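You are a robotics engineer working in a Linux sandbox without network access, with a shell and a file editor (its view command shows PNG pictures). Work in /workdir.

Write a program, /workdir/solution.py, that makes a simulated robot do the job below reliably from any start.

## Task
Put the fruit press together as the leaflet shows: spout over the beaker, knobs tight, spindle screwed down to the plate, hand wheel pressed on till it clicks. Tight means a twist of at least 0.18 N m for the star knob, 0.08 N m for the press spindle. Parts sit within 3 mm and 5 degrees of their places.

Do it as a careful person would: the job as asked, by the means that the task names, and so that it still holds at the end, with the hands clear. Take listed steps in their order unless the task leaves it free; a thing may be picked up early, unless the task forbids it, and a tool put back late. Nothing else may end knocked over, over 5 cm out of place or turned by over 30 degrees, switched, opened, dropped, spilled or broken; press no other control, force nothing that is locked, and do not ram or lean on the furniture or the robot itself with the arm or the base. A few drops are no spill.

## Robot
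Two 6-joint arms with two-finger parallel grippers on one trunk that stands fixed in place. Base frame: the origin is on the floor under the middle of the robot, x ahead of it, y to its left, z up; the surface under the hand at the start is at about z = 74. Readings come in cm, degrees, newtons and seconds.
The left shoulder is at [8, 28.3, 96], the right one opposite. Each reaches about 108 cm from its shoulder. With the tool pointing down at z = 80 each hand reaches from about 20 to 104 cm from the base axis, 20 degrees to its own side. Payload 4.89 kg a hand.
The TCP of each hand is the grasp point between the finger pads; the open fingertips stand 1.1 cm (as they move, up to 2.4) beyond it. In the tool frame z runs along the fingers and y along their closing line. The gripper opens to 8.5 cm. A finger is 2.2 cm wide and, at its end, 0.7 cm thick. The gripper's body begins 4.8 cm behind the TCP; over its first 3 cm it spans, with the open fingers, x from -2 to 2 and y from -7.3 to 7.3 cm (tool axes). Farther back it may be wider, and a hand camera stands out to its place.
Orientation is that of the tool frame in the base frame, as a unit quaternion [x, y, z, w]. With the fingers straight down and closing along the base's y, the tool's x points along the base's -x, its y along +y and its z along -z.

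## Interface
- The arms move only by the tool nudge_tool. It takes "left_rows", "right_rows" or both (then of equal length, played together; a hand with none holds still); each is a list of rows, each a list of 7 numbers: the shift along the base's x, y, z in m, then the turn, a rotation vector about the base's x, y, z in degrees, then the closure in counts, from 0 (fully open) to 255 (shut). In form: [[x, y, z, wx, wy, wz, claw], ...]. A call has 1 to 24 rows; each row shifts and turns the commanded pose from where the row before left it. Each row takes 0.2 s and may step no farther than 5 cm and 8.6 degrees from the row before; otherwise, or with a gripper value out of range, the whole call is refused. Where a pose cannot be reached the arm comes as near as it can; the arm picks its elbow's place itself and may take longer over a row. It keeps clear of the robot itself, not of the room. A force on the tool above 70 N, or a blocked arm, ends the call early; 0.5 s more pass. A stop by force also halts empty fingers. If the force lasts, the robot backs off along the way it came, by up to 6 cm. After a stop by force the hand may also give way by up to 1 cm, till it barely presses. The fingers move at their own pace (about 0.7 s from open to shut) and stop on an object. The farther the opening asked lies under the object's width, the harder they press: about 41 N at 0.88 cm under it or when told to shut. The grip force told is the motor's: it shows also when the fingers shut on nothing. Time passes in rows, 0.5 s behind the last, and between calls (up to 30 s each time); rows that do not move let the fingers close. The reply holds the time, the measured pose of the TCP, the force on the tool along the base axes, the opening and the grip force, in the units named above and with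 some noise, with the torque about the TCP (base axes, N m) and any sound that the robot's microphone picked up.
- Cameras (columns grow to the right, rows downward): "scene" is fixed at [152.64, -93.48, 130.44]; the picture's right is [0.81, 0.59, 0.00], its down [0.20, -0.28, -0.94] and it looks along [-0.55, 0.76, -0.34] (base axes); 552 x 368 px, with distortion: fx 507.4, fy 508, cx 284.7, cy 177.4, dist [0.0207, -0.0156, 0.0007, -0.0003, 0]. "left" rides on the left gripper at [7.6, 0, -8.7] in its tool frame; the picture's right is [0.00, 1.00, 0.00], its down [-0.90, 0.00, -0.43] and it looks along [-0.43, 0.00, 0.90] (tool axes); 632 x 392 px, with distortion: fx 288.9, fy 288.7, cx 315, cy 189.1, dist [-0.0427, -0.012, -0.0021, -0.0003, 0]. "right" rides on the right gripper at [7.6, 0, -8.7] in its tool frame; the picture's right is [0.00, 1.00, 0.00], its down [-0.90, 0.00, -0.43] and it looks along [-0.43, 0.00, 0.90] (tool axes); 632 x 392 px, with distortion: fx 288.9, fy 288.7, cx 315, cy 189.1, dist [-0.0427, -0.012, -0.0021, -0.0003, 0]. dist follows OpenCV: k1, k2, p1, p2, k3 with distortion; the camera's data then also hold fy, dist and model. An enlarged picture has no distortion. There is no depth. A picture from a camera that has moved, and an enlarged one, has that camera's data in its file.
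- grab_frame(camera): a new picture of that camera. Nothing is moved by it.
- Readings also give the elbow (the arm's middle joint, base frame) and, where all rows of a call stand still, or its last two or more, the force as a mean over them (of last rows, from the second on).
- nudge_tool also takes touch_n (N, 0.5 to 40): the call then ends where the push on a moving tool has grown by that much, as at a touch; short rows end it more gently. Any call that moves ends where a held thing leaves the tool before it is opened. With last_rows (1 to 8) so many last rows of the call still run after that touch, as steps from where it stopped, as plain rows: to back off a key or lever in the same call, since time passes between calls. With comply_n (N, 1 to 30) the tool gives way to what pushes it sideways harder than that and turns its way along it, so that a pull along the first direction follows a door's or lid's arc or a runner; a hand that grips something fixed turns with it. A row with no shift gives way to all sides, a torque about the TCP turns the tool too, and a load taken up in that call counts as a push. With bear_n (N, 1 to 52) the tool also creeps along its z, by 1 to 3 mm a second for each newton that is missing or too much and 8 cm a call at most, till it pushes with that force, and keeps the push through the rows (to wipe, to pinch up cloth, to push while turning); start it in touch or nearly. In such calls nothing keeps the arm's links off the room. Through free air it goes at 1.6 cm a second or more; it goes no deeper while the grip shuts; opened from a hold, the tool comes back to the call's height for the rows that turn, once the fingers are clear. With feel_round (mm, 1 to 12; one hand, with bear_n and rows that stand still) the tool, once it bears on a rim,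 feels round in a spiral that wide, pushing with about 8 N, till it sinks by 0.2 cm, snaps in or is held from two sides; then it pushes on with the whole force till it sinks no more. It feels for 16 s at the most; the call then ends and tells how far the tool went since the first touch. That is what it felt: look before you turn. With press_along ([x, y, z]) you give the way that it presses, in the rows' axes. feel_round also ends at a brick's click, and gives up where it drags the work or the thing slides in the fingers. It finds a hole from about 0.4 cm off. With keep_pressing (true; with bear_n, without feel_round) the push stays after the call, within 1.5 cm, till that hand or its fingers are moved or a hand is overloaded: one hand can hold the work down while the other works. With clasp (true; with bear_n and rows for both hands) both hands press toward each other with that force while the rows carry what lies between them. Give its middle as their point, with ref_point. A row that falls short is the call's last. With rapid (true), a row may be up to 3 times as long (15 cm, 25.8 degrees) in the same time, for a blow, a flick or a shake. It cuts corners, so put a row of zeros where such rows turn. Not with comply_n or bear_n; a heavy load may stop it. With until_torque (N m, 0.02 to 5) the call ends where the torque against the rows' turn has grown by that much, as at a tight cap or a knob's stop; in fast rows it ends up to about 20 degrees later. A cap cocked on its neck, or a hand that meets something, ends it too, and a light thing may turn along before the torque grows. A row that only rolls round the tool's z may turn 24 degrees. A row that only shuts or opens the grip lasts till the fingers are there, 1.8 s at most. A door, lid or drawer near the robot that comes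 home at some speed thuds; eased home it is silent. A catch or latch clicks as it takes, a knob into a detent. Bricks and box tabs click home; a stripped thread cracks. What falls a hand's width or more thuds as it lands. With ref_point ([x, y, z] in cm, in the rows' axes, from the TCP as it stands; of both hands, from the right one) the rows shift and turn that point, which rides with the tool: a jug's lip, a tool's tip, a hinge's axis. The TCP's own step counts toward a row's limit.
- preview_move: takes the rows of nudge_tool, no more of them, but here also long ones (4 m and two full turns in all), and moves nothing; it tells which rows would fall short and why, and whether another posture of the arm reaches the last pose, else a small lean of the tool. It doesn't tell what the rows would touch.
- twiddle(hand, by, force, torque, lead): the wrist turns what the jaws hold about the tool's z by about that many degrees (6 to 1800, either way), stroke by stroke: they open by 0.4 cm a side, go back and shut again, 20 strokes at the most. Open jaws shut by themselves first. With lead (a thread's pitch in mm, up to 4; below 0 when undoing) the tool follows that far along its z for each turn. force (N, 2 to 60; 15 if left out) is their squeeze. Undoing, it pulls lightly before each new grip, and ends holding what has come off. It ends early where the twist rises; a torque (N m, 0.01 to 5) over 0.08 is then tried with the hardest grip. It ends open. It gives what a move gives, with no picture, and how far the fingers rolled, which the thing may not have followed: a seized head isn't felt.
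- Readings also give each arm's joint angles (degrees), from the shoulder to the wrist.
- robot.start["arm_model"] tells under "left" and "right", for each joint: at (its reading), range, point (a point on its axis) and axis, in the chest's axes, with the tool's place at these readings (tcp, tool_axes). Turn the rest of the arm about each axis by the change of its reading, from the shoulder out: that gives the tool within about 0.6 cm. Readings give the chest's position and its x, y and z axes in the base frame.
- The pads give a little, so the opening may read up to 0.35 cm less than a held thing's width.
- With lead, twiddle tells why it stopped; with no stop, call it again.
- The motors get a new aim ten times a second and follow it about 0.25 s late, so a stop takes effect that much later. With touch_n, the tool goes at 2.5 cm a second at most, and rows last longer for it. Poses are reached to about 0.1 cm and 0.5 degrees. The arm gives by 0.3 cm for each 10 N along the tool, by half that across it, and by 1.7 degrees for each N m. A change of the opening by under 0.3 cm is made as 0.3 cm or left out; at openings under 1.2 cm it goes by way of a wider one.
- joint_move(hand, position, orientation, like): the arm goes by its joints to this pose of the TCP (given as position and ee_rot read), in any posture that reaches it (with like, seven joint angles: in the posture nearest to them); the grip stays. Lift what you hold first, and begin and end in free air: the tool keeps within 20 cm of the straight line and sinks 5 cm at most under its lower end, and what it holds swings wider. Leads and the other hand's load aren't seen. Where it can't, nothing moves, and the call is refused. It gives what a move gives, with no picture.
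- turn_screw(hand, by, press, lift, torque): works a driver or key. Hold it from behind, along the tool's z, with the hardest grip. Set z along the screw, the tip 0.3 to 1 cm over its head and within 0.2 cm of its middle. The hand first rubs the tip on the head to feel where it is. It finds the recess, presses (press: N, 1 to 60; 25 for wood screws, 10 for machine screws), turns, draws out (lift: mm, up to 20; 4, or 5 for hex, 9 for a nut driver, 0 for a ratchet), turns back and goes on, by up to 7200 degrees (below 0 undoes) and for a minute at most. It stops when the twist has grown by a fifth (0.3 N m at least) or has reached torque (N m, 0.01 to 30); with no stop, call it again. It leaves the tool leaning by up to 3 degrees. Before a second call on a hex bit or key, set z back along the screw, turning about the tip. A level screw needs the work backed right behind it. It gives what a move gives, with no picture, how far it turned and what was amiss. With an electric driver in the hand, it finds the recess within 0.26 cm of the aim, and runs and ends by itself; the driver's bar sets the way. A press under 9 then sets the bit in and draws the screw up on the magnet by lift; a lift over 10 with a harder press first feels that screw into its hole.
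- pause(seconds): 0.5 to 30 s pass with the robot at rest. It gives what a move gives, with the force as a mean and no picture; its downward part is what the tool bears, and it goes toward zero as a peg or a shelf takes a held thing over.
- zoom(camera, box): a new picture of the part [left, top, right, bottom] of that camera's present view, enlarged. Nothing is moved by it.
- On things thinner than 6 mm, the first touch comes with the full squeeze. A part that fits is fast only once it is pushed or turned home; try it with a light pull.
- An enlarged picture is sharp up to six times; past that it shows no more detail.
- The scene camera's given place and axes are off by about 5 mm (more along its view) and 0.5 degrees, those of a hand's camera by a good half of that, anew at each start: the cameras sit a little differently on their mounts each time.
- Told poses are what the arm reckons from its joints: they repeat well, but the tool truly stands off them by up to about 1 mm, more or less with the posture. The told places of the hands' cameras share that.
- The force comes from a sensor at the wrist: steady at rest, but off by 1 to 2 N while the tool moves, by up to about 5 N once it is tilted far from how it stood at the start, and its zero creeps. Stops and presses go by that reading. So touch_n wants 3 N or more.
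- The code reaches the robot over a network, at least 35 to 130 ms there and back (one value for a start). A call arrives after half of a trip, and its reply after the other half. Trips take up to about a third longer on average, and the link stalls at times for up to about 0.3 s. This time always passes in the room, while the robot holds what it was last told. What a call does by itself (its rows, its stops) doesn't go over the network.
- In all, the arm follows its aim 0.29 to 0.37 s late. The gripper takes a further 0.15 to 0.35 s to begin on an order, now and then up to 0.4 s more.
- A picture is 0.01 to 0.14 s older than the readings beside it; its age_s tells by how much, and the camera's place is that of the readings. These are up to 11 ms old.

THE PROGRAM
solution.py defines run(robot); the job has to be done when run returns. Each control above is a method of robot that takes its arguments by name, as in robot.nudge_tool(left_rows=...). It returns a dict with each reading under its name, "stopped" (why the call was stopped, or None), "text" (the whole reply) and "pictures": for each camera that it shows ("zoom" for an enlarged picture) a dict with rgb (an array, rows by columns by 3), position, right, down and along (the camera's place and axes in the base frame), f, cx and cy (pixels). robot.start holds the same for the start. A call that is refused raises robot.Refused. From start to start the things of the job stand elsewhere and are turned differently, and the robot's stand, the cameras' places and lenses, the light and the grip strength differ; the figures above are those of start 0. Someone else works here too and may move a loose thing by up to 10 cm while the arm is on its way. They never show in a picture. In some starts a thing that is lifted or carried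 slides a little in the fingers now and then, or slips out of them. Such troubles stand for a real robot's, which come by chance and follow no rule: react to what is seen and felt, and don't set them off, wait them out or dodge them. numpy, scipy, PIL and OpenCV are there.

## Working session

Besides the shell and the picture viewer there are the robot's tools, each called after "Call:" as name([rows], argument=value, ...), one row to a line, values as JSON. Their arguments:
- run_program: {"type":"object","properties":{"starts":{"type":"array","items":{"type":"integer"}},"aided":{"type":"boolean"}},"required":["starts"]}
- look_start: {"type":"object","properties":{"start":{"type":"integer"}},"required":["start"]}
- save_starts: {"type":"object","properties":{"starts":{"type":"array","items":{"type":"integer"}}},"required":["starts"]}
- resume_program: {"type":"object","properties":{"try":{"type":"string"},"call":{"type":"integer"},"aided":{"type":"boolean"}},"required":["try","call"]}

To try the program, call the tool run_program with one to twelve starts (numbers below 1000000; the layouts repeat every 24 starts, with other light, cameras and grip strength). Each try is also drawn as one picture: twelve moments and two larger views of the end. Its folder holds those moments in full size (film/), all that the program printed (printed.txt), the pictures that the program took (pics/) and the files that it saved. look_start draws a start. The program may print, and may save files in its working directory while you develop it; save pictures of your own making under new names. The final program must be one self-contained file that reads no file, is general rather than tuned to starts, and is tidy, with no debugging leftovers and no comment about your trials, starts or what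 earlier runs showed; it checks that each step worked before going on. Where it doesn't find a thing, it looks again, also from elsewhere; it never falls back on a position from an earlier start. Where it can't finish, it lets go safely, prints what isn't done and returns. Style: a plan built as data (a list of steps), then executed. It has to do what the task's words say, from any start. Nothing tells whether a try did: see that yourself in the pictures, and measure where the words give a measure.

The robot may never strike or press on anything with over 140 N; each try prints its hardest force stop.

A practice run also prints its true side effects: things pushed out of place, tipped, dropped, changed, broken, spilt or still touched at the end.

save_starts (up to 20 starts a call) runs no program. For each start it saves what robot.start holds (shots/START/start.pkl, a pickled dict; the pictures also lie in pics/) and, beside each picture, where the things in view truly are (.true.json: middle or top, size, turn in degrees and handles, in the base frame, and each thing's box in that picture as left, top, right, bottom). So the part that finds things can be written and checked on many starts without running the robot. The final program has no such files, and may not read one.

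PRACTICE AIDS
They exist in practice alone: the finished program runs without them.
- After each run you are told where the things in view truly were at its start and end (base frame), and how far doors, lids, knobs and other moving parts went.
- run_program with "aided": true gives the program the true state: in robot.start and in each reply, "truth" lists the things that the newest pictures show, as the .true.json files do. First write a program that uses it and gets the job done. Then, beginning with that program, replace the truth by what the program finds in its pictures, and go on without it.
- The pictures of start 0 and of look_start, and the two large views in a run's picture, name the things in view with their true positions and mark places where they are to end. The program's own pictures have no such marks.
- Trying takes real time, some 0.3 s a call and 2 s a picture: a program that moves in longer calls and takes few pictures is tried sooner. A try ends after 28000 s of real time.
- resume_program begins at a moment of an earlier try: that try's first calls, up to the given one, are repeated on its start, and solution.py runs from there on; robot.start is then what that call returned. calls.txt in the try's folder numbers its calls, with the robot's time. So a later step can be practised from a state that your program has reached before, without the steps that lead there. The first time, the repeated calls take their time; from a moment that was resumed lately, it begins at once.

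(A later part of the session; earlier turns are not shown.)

View /workdir/tmp/ov_scene0.png

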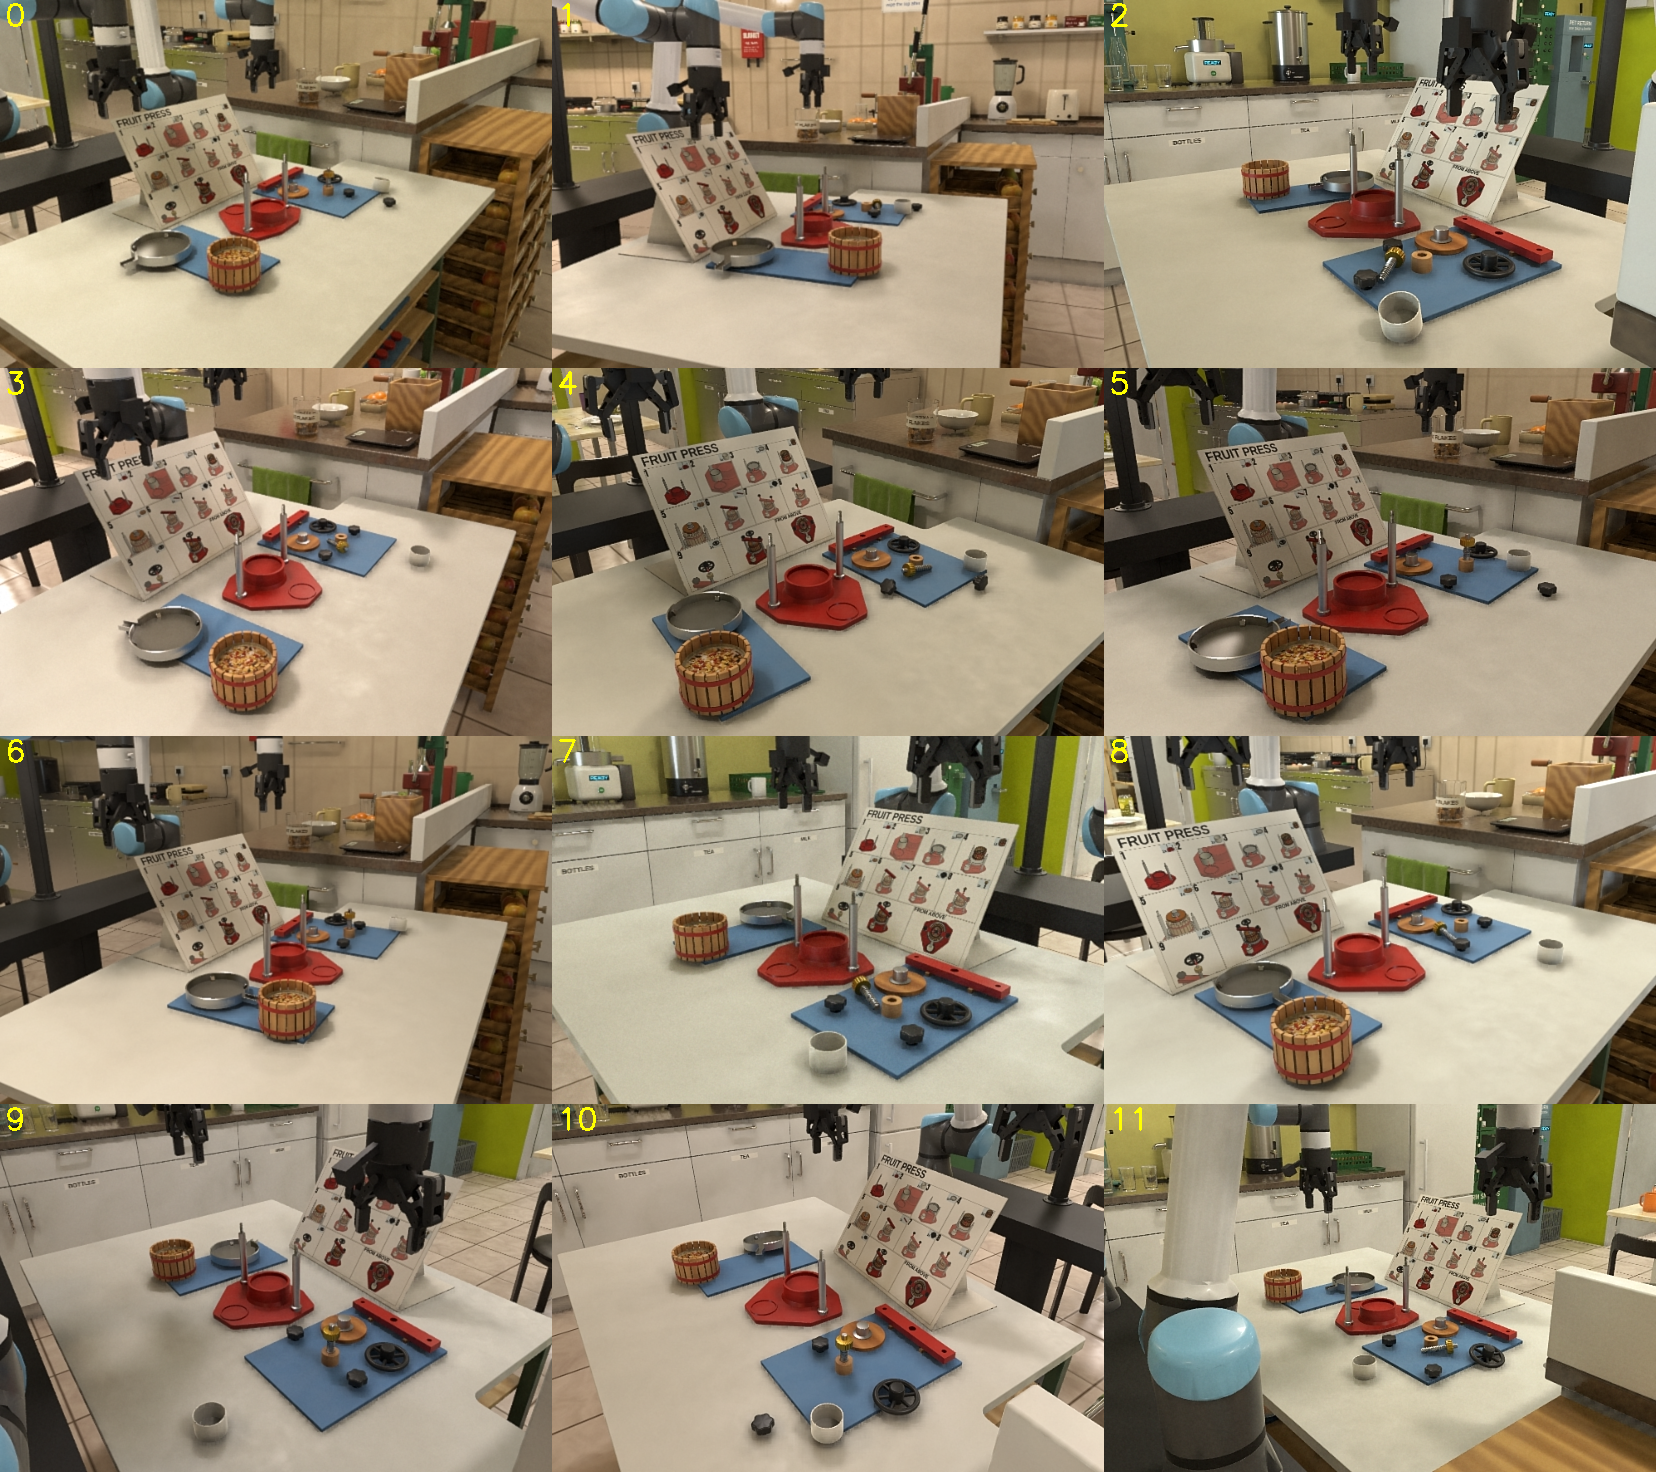

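View /workdir/tmp/ov_scene1.png

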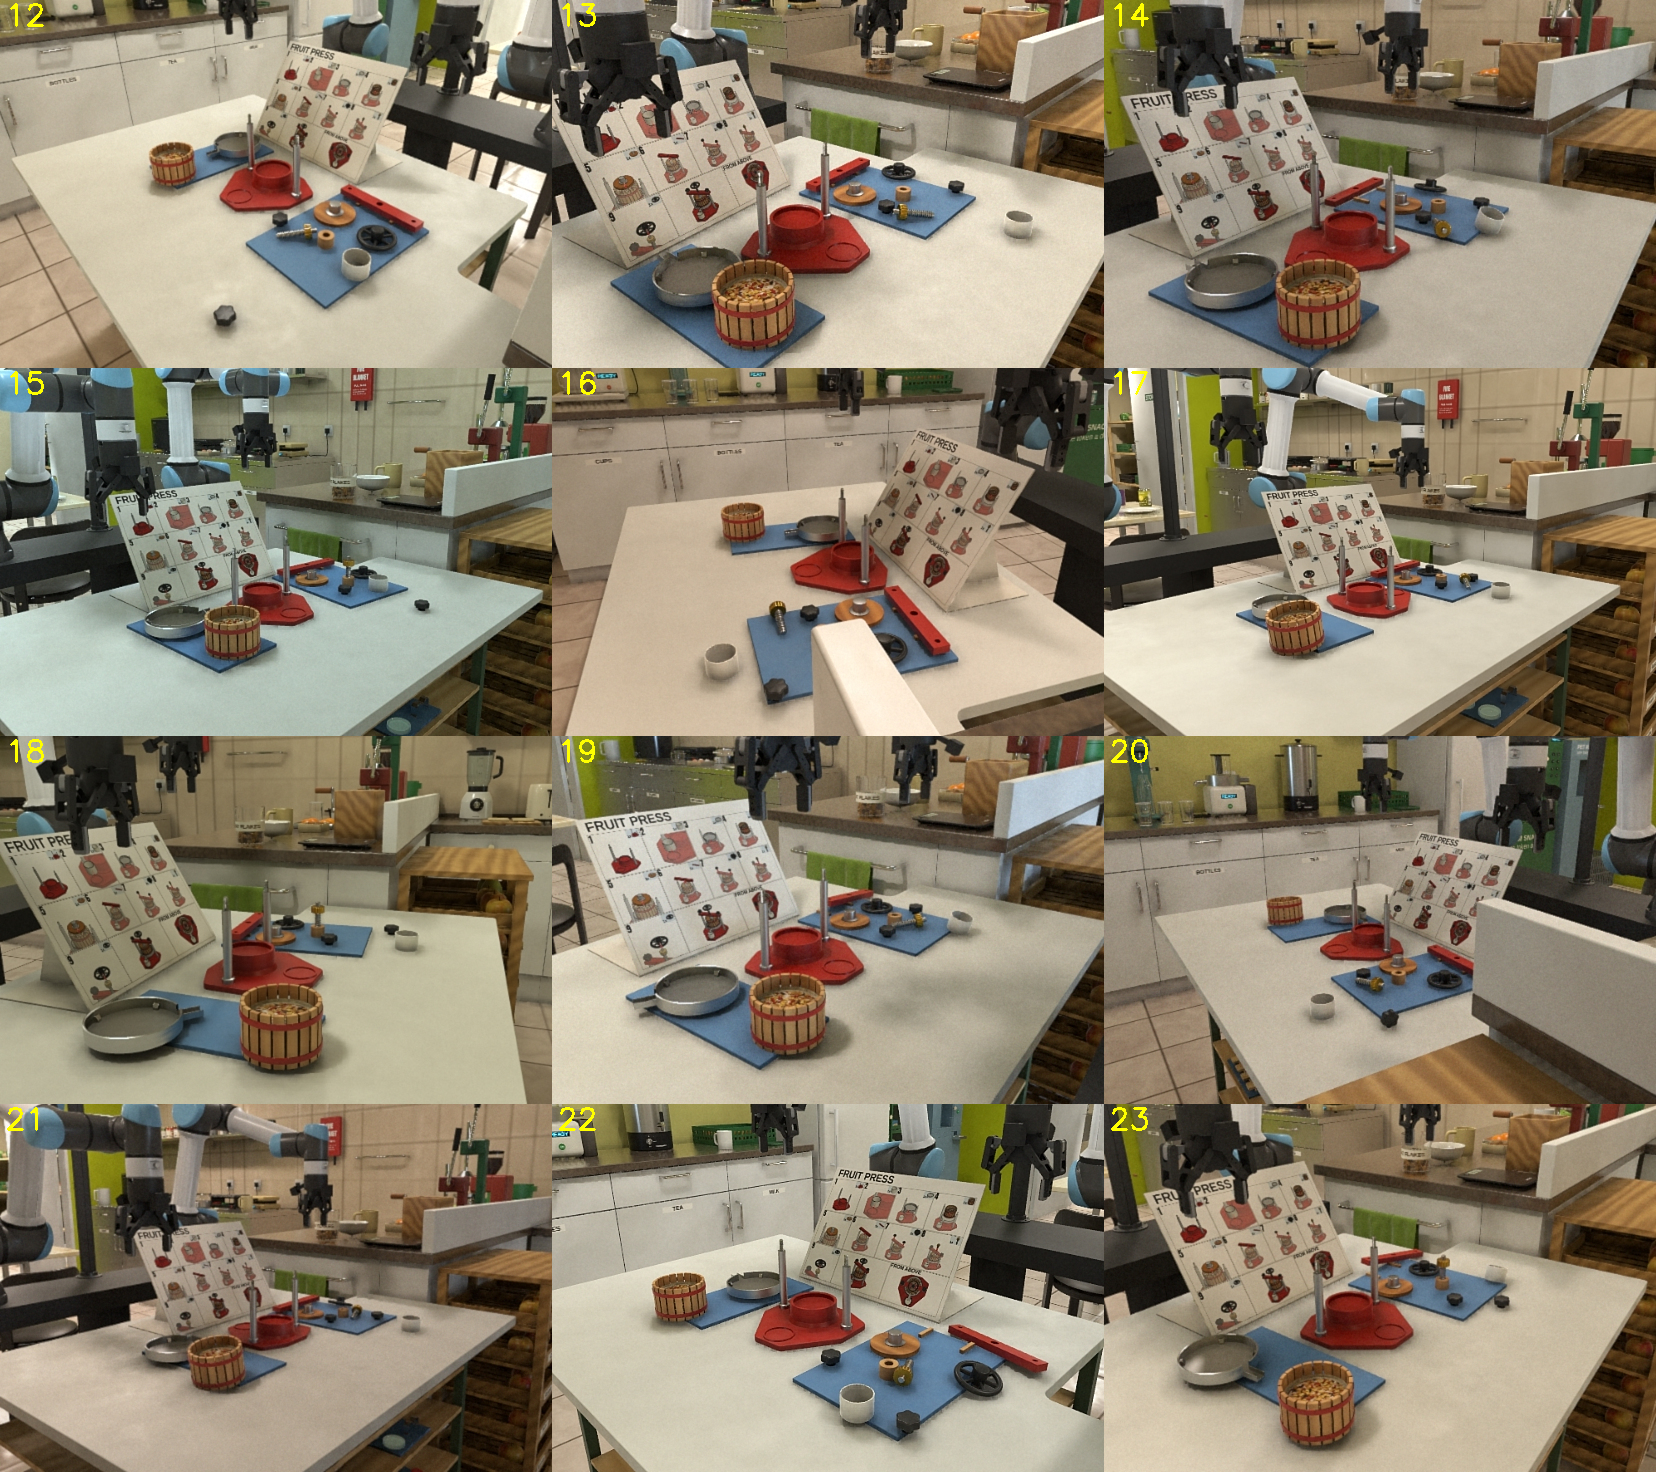

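```bash
cd /workdir; cat > tmp/tr.py <<'E'
import pickle,json
def truth(s):
    th={}
    for cam in ['scene','left','right']:
        for t in json.load(open(f'/workdir/shots/{s}/pics/000_{cam}.true.json'))['things']:
            th[(t['name'],tuple(t['centre']))]=t
    return list(th.values())
if __name__=='__main__':
  for n in ['fruit press foot','juice beaker','juice pan','press basket','pressing plate','cross beam','star knob','press spindle','hand wheel','fruit press leaflet']:
    print('==',n, {tuple(t['size']) for s in range(24) for t in truth(s) if t['name']==n})
    print(' | '.join(f"{s}: {t['centre'][0]},{t['centre'][1]},{t['centre'][2]} y{t['yaw']:.0f}"+(f" T{t['tilt']}" if t['tilt'] else '') for s in range(24) for t in truth(s) if t['name']==n))
E
python3 tmp/tr.py; grep -- '---' tmp/ov.txt
```

```text
== fruit press foot {(21.0, 20.6, 16.4)}
0: 75.3,1.4,82.2 y-86 | 1: 78.0,-4.0,82.2 y90 | 2: 73.0,1.0,82.2 y90 | 3: 83.0,-4.0,82.2 y90 | 4: 73.0,1.0,82.2 y90 | 5: 73.8,5.1,82.2 y87 | 6: 83.6,-4.3,82.2 y87 | 7: 73.0,1.0,82.2 y90 | 8: 78.4,0.2,82.2 y95 | 9: 59.2,-0.8,82.2 y-82 | 10: 88.3,-4.8,82.2 y87 | 11: 64.9,3.4,82.2 y171 | 12: 78.0,1.0,82.2 y90 | 13: 73.5,0.5,82.2 y92 | 14: 71.0,0.4,82.2 y-1 | 15: 83.0,-4.0,82.2 y90 | 16: 76.4,1.4,82.2 y87 | 17: 83.5,7.0,82.2 y178 | 18: 82.9,-3.4,82.2 y88 | 19: 67.0,4.0,82.2 y-90 | 20: 83.0,1.0,82.2 y90 | 21: 74.7,0.2,82.2 y-88 | 22: 83.5,1.0,82.2 y96 | 23: 73.0,1.0,82.2 y90
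== juice beaker {(5.0, 5.0, 3.4)}
0: 92.7,38.8,76.1 y-41 T12 | 1: 91.5,23.5,76.5 y-77 | 2: 89.0,37.3,76.4 y-66 T20 | 3: 106.9,23.9,75.7 y35 | 4: 85.9,35.7,76.5 y-95 | 5: 84.5,39.8,76.5 y126 | 6: 97.3,33.4,76.2 y175 T14 | 7: 90.9,27.9,75.7 y-84 | 8: 102.2,26.6,75.7 y-165 | 9: 33.6,-26.4,75.7 y2 | 10: 102.2,30.8,76.5 y50 | 11: 44.6,-20.2,75.7 y98 | 12: 83.6,34.9,76.5 y-141 | 13: 100.4,28.2,75.7 y70 | 14: 89.4,23.8,76.3 y-137 T17 | 15: 94.0,24.4,76.5 y83 | 16: 103.9,27.2,75.7 y92 | 17: 104.8,32.9,75.7 y-84 | 18: 105.7,21.4,75.7 y108 | 19: 50.9,-28.2,76.2 y150 T14 | 20: 107.0,28.9,75.7 y21 | 21: 101.9,28.3,75.7 y85 | 22: 98.3,29.3,76.5 y179 | 23: 85.1,37.8,76.3 y-59 T18
== juice pan {(13.2, 16.4, 2.7)}
0: 70.3,-28.2,76.1 y-6 | 1: 67.9,-28.8,76.1 y2 | 2: 66.0,-20.3,76.1 y84 | 3: 74.7,-30.9,76.1 y-73 | 4: 67.1,-19.9,76.1 y84 | 5: 68.8,-18.1,76.1 y-178 | 6: 76.6,-25.5,76.1 y90 | 7: 64.4,-25.9,76.1 y-173 | 8: 71.6,-20.5,76.1 y90 | 9: 68.5,22.9,76.1 y113 | 10: 80.8,-32.8,76.2 y142 T10 | 11: 73.4,25.5,76.1 y-90 | 12: 71.6,-20.5,76.1 y90 | 13: 66.8,-19.7,76.1 y-91 | 14: 65.7,-20.0,76.1 y-89 | 15: 76.8,-25.1,76.1 y-179 | 16: 76.0,-18.6,76.1 y88 | 17: 75.7,-15.0,76.1 y87 | 18: 76.1,-31.4,76.1 y138 | 19: 72.9,27.7,76.1 y154 | 20: 74.9,-20.6,76.1 y-170 | 21: 69.5,-23.8,76.1 y-160 | 22: 78.9,-22.5,76.1 y-4 | 23: 64.2,-25.3,76.1 y94
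== press basket {(10.8, 10.8, 7.0)}
0: 90.6,-24.9,78.3 y-40 | 1: 91.6,-24.4,78.3 y86 | 2: 82.8,-26.1,78.3 y56 | 3: 95.4,-31.7,78.3 y102 | 4: 82.7,-27.1,78.3 y-176 | 5: 84.5,-19.6,78.3 y31 | 6: 93.4,-29.4,78.3 y-92 | 7: 86.3,-18.1,78.3 y-159 | 8: 92.5,-25.9,78.3 y143 | 9: 50.5,24.4,78.3 y-94 | 10: 101.7,-28.9,78.3 y-167 | 11: 54.0,31.1,78.3 y77 | 12: 90.9,-18.6,78.3 y-62 | 13: 81.9,-20.9,78.3 y89 | 14: 84.2,-20.0,78.3 y-140 | 15: 93.1,-24.9,78.3 y104 | 16: 93.8,-24.3,78.3 y-129 | 17: 91.3,-24.3,78.2 y-3 T8 | 18: 95.7,-29.7,78.3 y161 | 19: 53.6,25.0,78.3 y-44 | 20: 91.7,-30.3,78.1 y56 T6 | 21: 87.6,-29.2,78.2 y127 T8 | 22: 97.1,-22.8,78.3 y58 | 23: 86.3,-26.3,78.3 y-68
== pressing plate {(9.1, 9.1, 3.2)}
0: 73.5,20.5,76.4 y90 | 1: 72.5,13.0,76.4 y-88 | 2: 68.5,20.5,76.4 y90 | 3: 78.5,15.5,76.4 y90 | 4: 68.5,20.5,76.4 y90 | 5: 67.4,24.3,76.4 y-87 | 6: 78.5,15.5,76.4 y90 | 7: 67.4,19.2,76.4 y93 | 8: 72.2,21.5,76.4 y87 | 9: 66.5,-20.5,76.4 y-90 | 10: 83.5,15.5,76.4 y90 | 11: 71.5,-15.5,76.4 y-90 | 12: 73.5,20.5,76.4 y90 | 13: 68.5,20.5,76.4 y90 | 14: 69.2,23.6,76.4 y9 | 15: 77.0,17.5,76.4 y83 | 16: 78.5,20.5,76.4 y90 | 17: 78.5,25.5,76.4 y90 | 18: 77.6,15.6,76.4 y95 | 19: 72.2,-16.4,76.4 y-90 | 20: 82.8,19.4,76.4 y-14 | 21: 73.5,20.5,76.4 y90 | 22: 78.5,20.5,76.4 y90 | 23: 68.4,18.4,76.4 y92
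== cross beam {(20.0, 3.0, 1.4)}
0: 65.2,26.0,76.3 y90 | 1: 64.4,21.2,76.3 y91 | 2: 60.2,26.0,76.3 y90 | 3: 70.2,21.0,76.3 y90 | 4: 60.2,26.0,76.3 y90 | 5: 59.9,31.0,76.3 y91 | 6: 70.2,21.0,76.3 y90 | 7: 58.8,24.3,76.3 y93 | 8: 64.2,27.4,76.3 y87 | 9: 74.8,-26.0,76.3 y-90 | 10: 75.2,21.0,76.3 y90 | 11: 79.8,-21.0,76.3 y-90 | 12: 65.2,26.0,76.3 y90 | 13: 60.2,26.0,76.3 y90 | 14: 54.3,27.2,74.7 y92 T180 | 15: 69.5,24.1,76.3 y83 | 16: 70.2,26.0,76.3 y90 | 17: 70.2,31.0,76.3 y90 | 18: 68.9,20.4,76.3 y95 | 19: 81.2,-28.5,76.1 y-88 T7 | 20: 70.2,26.0,76.3 y90 | 21: 65.2,26.0,76.3 y90 | 22: 66.5,33.7,75.3 y78 T10 | 23: 58.1,33.2,76.0 y79 T7
== star knob {(3.5, 3.5, 2.1)}
0: 87.9,27.8,75.8 y26 | 0: 99.5,29.9,75.0 y-134 | 1: 85.3,14.9,75.8 y-129 | 1: 94.4,29.7,75.0 y168 | 2: 77.5,18.8,75.8 y90 | 2: 87.1,26.2,75.8 y7 | 3: 87.3,11.6,75.8 y130 | 3: 87.5,28.2,75.8 y90 | 4: 79.8,14.0,75.4 y-12 T44 | 4: 91.3,29.3,75.7 y-91 T90 | 5: 79.0,21.3,75.8 y-25 | 5: 94.5,31.9,75.0 y-19 | 6: 88.5,12.4,75.8 y-53 | 6: 87.5,28.2,75.8 y90 | 7: 81.6,18.5,75.8 y-58 | 7: 79.5,32.6,75.8 y3 | 8: 87.1,17.6,75.8 y-63 | 8: 84.0,31.5,75.8 y-44 | 9: 57.3,-16.6,75.8 y32 | 9: 57.5,-33.2,75.8 y-90 | 10: 92.5,13.8,75.8 y90 | 10: 110.0,24.4,75.0 y11 | 11: 56.5,-13.9,75.8 y-39 | 11: 54.1,-30.8,75.8 y-123 | 12: 84.5,15.2,75.8 y-101 | 12: 107.1,28.2,75.0 y164 | 13: 77.5,18.8,75.8 y90 | 13: 84.0,36.4,75.8 y136 | 14: 77.5,18.8,75.8 y90 | 14: 83.7,33.0,75.8 y73 | 15: 89.6,15.7,75.8 y-34 | 15: 108.6,20.7,75.0 y161 | 16: 87.5,18.8,75.8 y90 | 16: 97.1,36.5,75.8 y-52 | 17: 90.1,26.6,75.8 y149 | 17: 92.6,38.5,75.8 y93 | 18: 89.8,16.3,75.8 y107 | 18: 101.1,31.3,75.0 y53 | 19: 61.3,-14.8,75.8 y-179 | 19: 63.5,-31.2,75.8 y146 | 20: 92.8,20.3,75.8 y92 | 20: 98.3,39.8,75.7 y-8 T90 | 21: 82.5,18.8,75.8 y90 | 21: 91.1,29.5,75.8 y109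 | 22: 90.8,16.3,75.8 y-172 | 22: 96.2,36.9,75.8 y9 | 23: 83.7,19.8,75.8 y50 | 23: 91.8,26.3,75.0 y27
== press spindle {(3.0, 3.0, 8.1)}
0: 82.0,26.0,78.9 y90 | 1: 84.4,22.3,76.0 y-72 T81 | 2: 81.8,24.4,76.0 y89 T81 | 3: 87.3,18.1,76.0 y-154 T81 | 4: 79.2,23.6,76.0 y159 T81 | 5: 76.7,31.3,78.9 y91 | 6: 87.0,21.0,78.9 y90 | 7: 75.5,19.2,76.0 y70 T81 | 8: 81.2,20.3,76.0 y-19 T81 | 9: 58.0,-26.0,78.9 y-90 | 10: 92.0,21.0,78.9 y90 | 11: 62.5,-24.2,76.0 y142 T81 | 12: 84.9,20.8,76.0 y-39 T81 | 13: 83.1,19.5,76.0 y45 T81 | 14: 82.4,16.5,76.0 y-176 T81 | 15: 86.1,21.9,78.9 y83 | 16: 93.0,18.5,76.0 y88 T81 | 17: 94.0,33.1,76.0 y-47 T81 | 18: 85.6,21.8,78.9 y95 | 19: 60.3,-21.9,76.0 y45 T81 | 20: 94.0,25.2,76.0 y-72 T81 | 21: 85.0,27.7,76.0 y-124 T81 | 22: 85.5,28.3,76.0 y153 T81 | 23: 77.0,26.0,78.9 y90
== hand wheel {(8.0, 8.0, 2.8)}
0: 76.5,36.1,76.2 y-58 | 1: 72.6,27.2,76.2 y91 | 2: 68.5,31.8,76.2 y90 | 3: 78.5,26.8,76.2 y90 | 4: 68.5,31.8,76.2 y90 | 5: 73.8,41.9,76.2 y120 | 6: 79.6,30.8,76.2 y83 | 7: 69.9,31.1,76.2 y-167 | 8: 73.1,36.0,76.2 y160 | 9: 66.5,-31.8,76.2 y-90 | 10: 89.0,31.9,76.2 y-147 | 11: 68.9,-32.6,76.1 y165 T15 | 12: 73.5,31.8,76.2 y90 | 13: 69.3,36.8,76.2 y-159 | 14: 68.5,38.0,76.0 y30 T13 | 15: 84.2,31.6,76.2 y21 | 16: 78.5,31.8,76.2 y90 | 17: 78.5,36.8,76.2 y90 | 18: 76.7,26.8,76.2 y95 | 19: 72.2,-27.7,76.2 y-90 | 20: 78.5,31.8,76.2 y90 | 21: 73.7,37.4,76.1 y-129 T16 | 22: 78.3,37.6,76.1 y-14 T15 | 23: 68.5,31.8,76.2 y90
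== fruit press leaflet {(42.0, 19.3, 26.5)}
0: 50.5,2.9,87.3 y90 | 1: 48.7,-10.4,87.3 y91 | 2: 43.5,-4.5,87.3 y91 | 3: 53.4,-2.9,87.3 y88 | 4: 43.8,2.8,87.3 y94 | 5: 43.4,14.9,87.3 y95 | 6: 53.4,4.6,87.3 y85 | 7: 44.0,1.0,87.3 y90 | 8: 49.1,-9.5,87.3 y91 | 10: 58.4,1.4,87.3 y85 | 11: 96.3,5.1,87.3 y-94 | 12: 49.3,-6.3,87.3 y89 | 13: 44.4,-3.6,87.3 y93 | 14: 43.0,4.6,87.3 y90 | 15: 54.0,-4.0,87.3 y90 | 16: 53.3,2.5,87.3 y92 | 17: 55.3,19.0,87.3 y88 | 18: 54.1,-7.2,87.3 y90 | 20: 54.0,2.5,87.3 y93 | 21: 48.3,4.3,87.3 y92 | 22: 54.2,-1.6,87.3 y91 | 23: 44.0,1.0,87.3 y90
--- 0 [51.46, 35.08, 101.5] [52.35, -19.9, 103.99] [152.64 -93.48 130.44] [-0.0, 0.0, 96.0] 288.9 (392, 632, 3) 507.4
--- 1 [61.12, 30.41, 105.07] [53.61, -16.43, 99.7] [ 119.67 -117.33  110.  ] [0.01, -0.01, 96.0] 288.9 (392, 632, 3) 507.4
--- 2 [72.6, 31.9, 99.28] [62.53, -15.7, 103.28] [118.07  78.08 107.01] [-0.0, 0.01, 95.99] 288.9 (392, 632, 3) 468.0
--- 3 [52.39, 19.99, 109.03] [64.02, -23.32, 104.31] [129.13 -70.89 127.98] [0.02, -0.0, 96.01] 288.9 (392, 632, 3) 426.9
--- 4 [52.77, 32.81, 108.91] [51.93, -21.08, 107.82] [137.09 -52.79 125.76] [-0.01, -0.01, 96.01] 288.9 (392, 632, 3) 487.4
--- 5 [60.34, 42.72, 102.52] [53.61, -16.29, 107.52] [129.6  -55.43 113.87] [-0.01, -0.0, 96.01] 288.9 (392, 632, 3) 504.6
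--- 6 [59.19, 27.83, 108.51] [51.11, -23.03, 105.85] [ 132.5  -104.74  124.  ] [0.02, 0.03, 95.99] 288.9 (392, 632, 3) 507.4
--- 7 [66.95, 26.8, 107.56] [59.74, -21.48, 102.25] [128.11  72.72 113.59] [0.01, -0.0, 95.99] 288.9 (392, 632, 3) 507.4
--- 8 [59.82, 28.94, 105.81] [54.2, -14.36, 109.23] [139.12 -59.77 116.7 ] [0.01, -0.02, 96.0] 288.9 (392, 632, 3) 492.9
--- 9 [53.86, 15.33, 105.3] [58.99, -35.11, 102.32] [ 14.37 -71.39 125.37] [-0.01, -0.0, 95.99] 288.9 (392, 632, 3) 434.7
--- 10 [57.58, 26.7, 109.0] [67.81, -20.54, 102.25] [126.51  69.64 128.38] [-0.01, -0.0, 95.99] 288.9 (392, 632, 3) 428.2
--- 11 [59.64, 19.02, 102.33] [65.05, -38.89, 108.19] [-10.52 -95.24 125.74] [0.01, -0.0, 96.0] 288.9 (392, 632, 3) 507.4
--- 12 [52.94, 28.53, 101.45] [62.47, -27.55, 105.05] [128.89  68.14 125.71] [-0.0, 0.01, 96.0] 288.9 (392, 632, 3) 407.3
--- 13 [65.18, 32.64, 103.56] [67.47, -26.59, 100.04] [124.52 -58.78 120.7 ] [0.01, 0.0, 96.01] 288.9 (392, 632, 3) 507.4
--- 14 [65.15, 29.74, 99.86] [54.73, -12.05, 100.01] [123.61 -62.95 112.6 ] [-0.01, 0.01, 96.0] 288.9 (392, 632, 3) 507.4
--- 15 [51.87, 21.28, 105.2] [66.59, -31.38, 99.12] [163.1  -83.68 117.78] [-0.0, -0.01, 96.0] 288.9 (392, 632, 3) 507.4
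--- 16 [62.61, 39.05, 108.09] [64.8, -25.2, 104.98] [104.42  87.78 121.76] [0.0, -0.01, 96.01] 288.9 (392, 632, 3) 459.1
--- 17 [62.9, 47.64, 100.49] [54.86, -11.23, 109.69] [167.98 -82.72 113.64] [-0.01, -0.0, 95.99] 288.9 (392, 632, 3) 507.4
--- 18 [50.7, 23.77, 107.93] [67.5, -26.32, 100.44] [115.9  -86.19 107.52] [0.01, 0.0, 95.99] 288.9 (392, 632, 3) 507.4
--- 19 [58.83, 19.32, 105.99] [62.66, -26.28, 102.89] [  9.82  71.27 116.  ] [-0.02, -0.0, 95.99] 288.9 (392, 632, 3) 507.4
--- 20 [66.56, 39.98, 106.11] [62.46, -24.5, 107.66] [144.6  111.99 122.34] [-0.01, -0.03, 95.98] 288.9 (392, 632, 3) 507.4
--- 21 [64.5, 36.3, 100.22] [67.16, -28.84, 99.07] [157.76 -94.63 113.14] [0.01, -0.01, 96.0] 288.9 (392, 632, 3) 507.4
--- 22 [55.49, 29.94, 101.59] [66.23, -27.02, 106.04] [144.19  71.96 118.66] [0.0, -0.0, 96.0] 288.9 (392, 632, 3) 507.4
--- 23 [62.93, 37.1, 106.34] [65.07, -23.57, 103.58] [129.79 -69.3  123.15] [0.0, -0.0, 96.0] 288.9 (392, 632, 3) 507.4
```

```bash
cd /workdir; cat > solution.py <<'E'
import numpy as np, pickle
def run(robot):
    print(robot.start.keys())
    print([m for m in dir(robot) if not m.startswith('_')])
    for box in ([245,55,440,220],[262,70,352,130],[345,80,435,140],[255,110,345,170],[335,115,425,175],[245,145,335,205],[320,158,410,218],[195,125,325,250],[235,205,365,292],[350,200,500,300],[90,150,250,230],[270,270,390,345]):
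        r=robot.zoom(camera='scene',box=box)
        p=r['pictures']['zoom']
        print({k:(v if k!='rgb' else v.shape) for k,v in p.items()})
    print(r['text'])
    print(r.get('truth'))
E
```

```text
(no output)
```

Call:
run_program(starts=[22], aided=true)

```text
start 22: the program ran to its end; ended at 1 s after 12 calls; force stops 0; side effects: none; picture: runs/004_start22/film.png
truly, at the start (base frame, cm): fruit press foot middle [83.5, 1.0, 82.2], turned 96.0 degrees; juice beaker middle [98.3, 29.3, 76.5], turned 179.0 degrees; juice pan middle [78.9, -22.5, 76.1], turned -4.0 degrees; press basket middle [97.1, -22.8, 78.3], turned 58.0 degrees; pressing plate middle [78.5, 20.5, 76.4], turned 90.0 degrees; cross beam middle [66.5, 33.7, 75.3], turned 78.0 degrees; star knob middle [90.8, 16.3, 75.8], turned -172.0 degrees; star knob middle [96.2, 36.9, 75.8], turned 9.0 degrees; press spindle middle [85.5, 28.3, 76.0], turned 153.0 degrees; hand wheel middle [78.3, 37.6, 76.1], turned -14.0 degrees; press basket board middle [83.0, -20.5, 74.4], turned 90.0 degrees; fruit press leaflet middle [54.2, -1.6, 87.3], turned 91.0 degrees; press beam board middle [83.0, 26.0, 75.6], turned 90.0 degrees; kitchen scale tare button middle [69.4, 69.5, 91.9], slid to -0.0 (shut 0.0, open 0.2); tub of oat flakes middle [49.0, 73.0, 96.0], turned -90.0 degrees
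truly, at the end (base frame, cm): fruit press foot middle [83.5, 1.0, 82.2], turned 96.0 degrees; juice beaker middle [98.3, 29.3, 76.5], turned 179.0 degrees; juice pan middle [78.9, -22.5, 76.1], turned -4.0 degrees; press basket middle [97.1, -22.8, 78.3], turned 58.0 degrees; pressing plate middle [78.5, 20.5, 76.4], turned 90.0 degrees; cross beam middle [66.5, 33.7, 75.3], turned 78.0 degrees; star knob middle [90.8, 16.3, 75.8], turned -172.0 degrees; star knob middle [96.2, 36.9, 75.8], turned 9.0 degrees; press spindle middle [85.5, 28.3, 76.0], turned 153.0 degrees; hand wheel middle [78.3, 37.6, 76.1], turned -14.0 degrees; press basket board middle [83.0, -20.5, 74.4], turned 90.0 degrees; fruit press leaflet middle [54.2, -1.6, 87.3], turned 91.0 degrees; press beam board middle [83.0, 26.0, 75.6], turned 90.0 degrees; kitchen scale tare button middle [69.4, 69.5, 91.9], slid to -0.0 (shut 0.0, open 0.2); tub of oat flakes middle [49.0, 73.0, 96.0], turned -90.0 degrees
truly, parts that move: kitchen scale tare button slides from 0 (shut) to 2 (open) mm: -0 at the start, -0 to -0 on the way, -0 at the end
.6664, -0.6555, -0.3553]), 'f': 1756.6, 'cx': 672.0, 'cy': 142.6, 'age_s': 0.017, 'rgb': (372, 552, 3)}
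{'position': array([144.19,  71.96, 118.66]), 'right': array([-0.7013,  0.7129,  0.    ]), 'down': array([ 0.2533,  0.2491, -0.9348]), 'along': array([-0.6664, -0.6555, -0.3553]), 'f': 2338.1, 'cx': 67.5, 'cy': -411.1, 'age_s': 0.044, 'rgb': (372, 552, 3)}
4.61 times; it has an f, cx and cy of its own
[{'name': 'fruit press foot', 'centre': [83.5, 1.0, 82.2], 'size': [21.0, 20.6, 16.4], 'yaw': 96.0, 'tilt': 0, 'foot_top_z': [74.0, 90.4]}, {'name': 'juice beaker', 'centre': [98.3, 29.3, 76.5], 'size': [5.0, 5.0, 3.4], 'yaw': 179.0, 'tilt': 0, 'foot_top_z': [74.8, 78.2]}, {'name': 'juice pan', 'centre': [78.9, -22.5, 76.1], 'size': [13.2, 16.4, 2.7], 'yaw': -4.0, 'tilt': 0, 'foot_top_z': [74.8, 77.5]}, {'name': 'press basket', 'centre': [97.1, -22.8, 78.3], 'size': [10.8, 10.8, 7.0], 'yaw': 58.0, 'tilt': 0, 'foot_top_z': [74.8, 81.8]}, {'name': 'pressing plate', 'centre': [78.5, 20.5, 76.4], 'size': [9.1, 9.1, 3.2], 'yaw': 90.0, 'tilt': 0, 'foot_top_z': [74.8, 78.0]}, {'name': 'cross beam', 'centre': [66.5, 33.7, 75.3], 'size': [20.0, 3.0, 1.4], 'yaw': 78.0, 'tilt': 10, 'foot_top_z': [74.0, 76.6]}, {'name': 'star knob', 'centre': [90.8, 16.3, 75.8], 'size': [3.5, 3.5, 2.1], 'yaw': -172.0, 'tilt': 0, 'foot_top_z': [74.8, 76.9]}, {'name': 'star knob', 'centre': [96.2, 36.9, 75.8], 'size': [3.5, 3.5, 2.1], 'yaw': 9.0, 'tilt': 0, 'foot_top_z': [74.8, 76.9]}, {'name': 'press spindle', 'centre': [85.5, 28.3, 76.0], 'size': [3.0, 3.0, 8.1], 'yaw': 153.0, 'tilt': 81, 'foot_top_z': [73.7, 78.4]}, {'name': 'hand wheel', 'centre': [78.3, 37.6, 76.1], 'size': [8.0, 8.0, 2.8], 'yaw': -14.0, 'tilt': 15, 'foot_top_z': [73.4, 78.7]}, {'name': 'press basket board', 'centre': [83.0, -20.5, 74.4], 'size': [15.0, 31.0, 0.8], 'yaw': 90.0, 'tilt': 0, 'foot_top_z': [74.0, 74.8]}, {'name': 'fruit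 press leaflet', 'centre': [54.2, -1.6, 87.3], 'size': [42.0, 19.3, 26.5], 'yaw': 91.0, 'tilt': 0, 'foot_top_z': [74.0, 100.5]}, {'name': 'press beam board', 'centre': [83.0, 26.0, 75.6], 'size': [22.0, 31.0, 3.2], 'yaw': 90.0, 'tilt': 0, 'foot_top_z': [74.0, 77.2]}, {'name': 'kitchen scale tare button', 'centre': [69.4, 69.5, 91.9], 'handles': [[69.4, 69.5, 92.1]], 'moves': 'slides', 'axis': [0.0, 0.0, -1.0], 'now': -0.0, 'shut_open': [0.0, 0.2]}, {'name': 'tub of oat flakes', 'centre': [49.0, 73.0, 96.0], 'size': [10.0, 9.8, 12.0], 'yaw': -90.0, 'tilt': 0, 'foot_top_z': [90.0, 102.0]}]
```

```bash
cd /workdir; ls -R runs/004_start22 | head -70; head -c 1500 runs/004_start22/printed.txt; cat runs/004_start22/calls.txt | head; cat > tmp/mont.py <<'E'
import sys,cv2,numpy as np,glob,os
def mont(files,out,cols=3,w=None,label=True):
    ims=[cv2.imread(f) if isinstance(f,str) else f for f in files]
    w=w or ims[0].shape[1]; h=int(round(ims[0].shape[0]*w/ims[0].shape[1]))
    o=[]
    for f,im in zip(files,ims):
        s=min(w/im.shape[1],h/im.shape[0]); im=cv2.resize(im,None,fx=s,fy=s,interpolation=cv2.INTER_AREA if s<1 else cv2.INTER_CUBIC)
        c=np.zeros((h,w,3),np.uint8); c[:im.shape[0],:im.shape[1]]=im[:h,:w]
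        if label and isinstance(f,str): cv2.putText(c,os.path.basename(f)[:-4],(3,14),0,.5,(0,255,255),1)
        o.append(c)
    while len(o)%cols: o.append(np.zeros((h,w,3),np.uint8))
    cv2.imwrite(out,np.vstack([np.hstack(o[i:i+cols]) for i in range(0,len(o),cols)]))
if __name__=='__main__':
    mont(sys.argv[4:],sys.argv[1],int(sys.argv[2]),int(sys.argv[3]) or None)
E
python3 tmp/mont.py tmp/m.png 3 552 runs/004_start22/pics/*zoom*.png
```

```text
runs/004_start22:
calls.txt
film
film.png
pics
printed.txt
solution.py

runs/004_start22/film:
00_0s.png
01_0s.png
02_0s.png
03_0s.png
04_0s.png
05_0s.png
06_1s.png
07_1s.png
08_1s.png
09_1s.png
10_1s.png
11_1s.png

runs/004_start22/pics:
000_left.json
000_left.png
000_right.json
000_right.png
000_scene.json
000_scene.png
001_zoom.json
001_zoom.png
002_zoom.json
002_zoom.png
003_zoom.json
003_zoom.png
004_zoom.json
004_zoom.png
005_zoom.json
005_zoom.png
006_zoom.json
006_zoom.png
007_zoom.json
007_zoom.png
008_zoom.json
008_zoom.png
009_zoom.json
009_zoom.png
010_zoom.json
010_zoom.png
011_zoom.json
011_zoom.png
012_zoom.json
012_zoom.png
dict_keys(['stopped', 'text', 'clock', 'left_position', 'left_ee_rot', 'left_wrist_force', 'left_ft_torque', 'left_finger_gap', 'left_grip_force', 'left_joint angles', 'left_elbow', 'right_position', 'right_ee_rot', 'right_wrist_force', 'right_ft_torque', 'right_finger_gap', 'right_grip_force', 'right_joint angles', 'right_elbow', 'chest position', 'chest axes', 'truth', 'pictures', 'arm_model'])
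['Refused', 'start']
{'position': array([144.19,  71.96, 118.66]), 'right': array([-0.7013,  0.7129,  0.    ]), 'down': array([ 0.2533,  0.2491, -0.9348]), 'along': array([-0.6664, -0.6555, -0.3553]), 'f': 1146.6, 'cx': 145.5, 'cy': 276.1, 'age_s': 0.04, 'rgb': (372, 552, 3)}
{'position': array([144.19,  71.96, 118.66]), 'right': array([-0.7013,  0.7129,  0.    ]), 'down': array([ 0.2533,  0.2491, -0.9348]), 'along': array([-0.6664, -0.6555, -0.3553]), 'f': 3112.4, 'cx': 139.0, 'cy': 660.1, 'age_s': 0.043, 'rgb': (372, 552, 3)}
{'position': array([144.19,  71.96, 118.66]), 'right': array([-0.7013,  0.7129,  0.    ]), 'down': array([ 0.2533,  0.2491, -0.9348]), 'along': array([-0.6664, -0.6555, -0.3553]), 'f': 3118.2, 'cx': -370.5, 'cy': 599.6, 'age_s': 0.022, 'rgb': (372, 552, 3)}
{'position': array([144.19,  71.96, 118.66]), 'right': array([-0.7013,  0.7129,  0.    ]), 'down': array([ 0.2533,  0.2491, -0.9348]), 'along': array([-0.6664, -0.6555, -0.3553]), 'f': 3112.4, 'cx': 182.2, 'cy': 415.1, 'age_s': 0.016, 'rgb': (372, 552, 3)}
{'position': array([144.19,  71.96, 118.66]), 'righ1 0.1 s zoom
2 0.1 s zoom
3 0.2 s zoom
4 0.3 s zoom
5 0.3 s zoom
6 0.4 s zoom
7 0.5 s zoom
8 0.5 s zoom
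9 0.6 s zoom
10 0.7 s zoom
```

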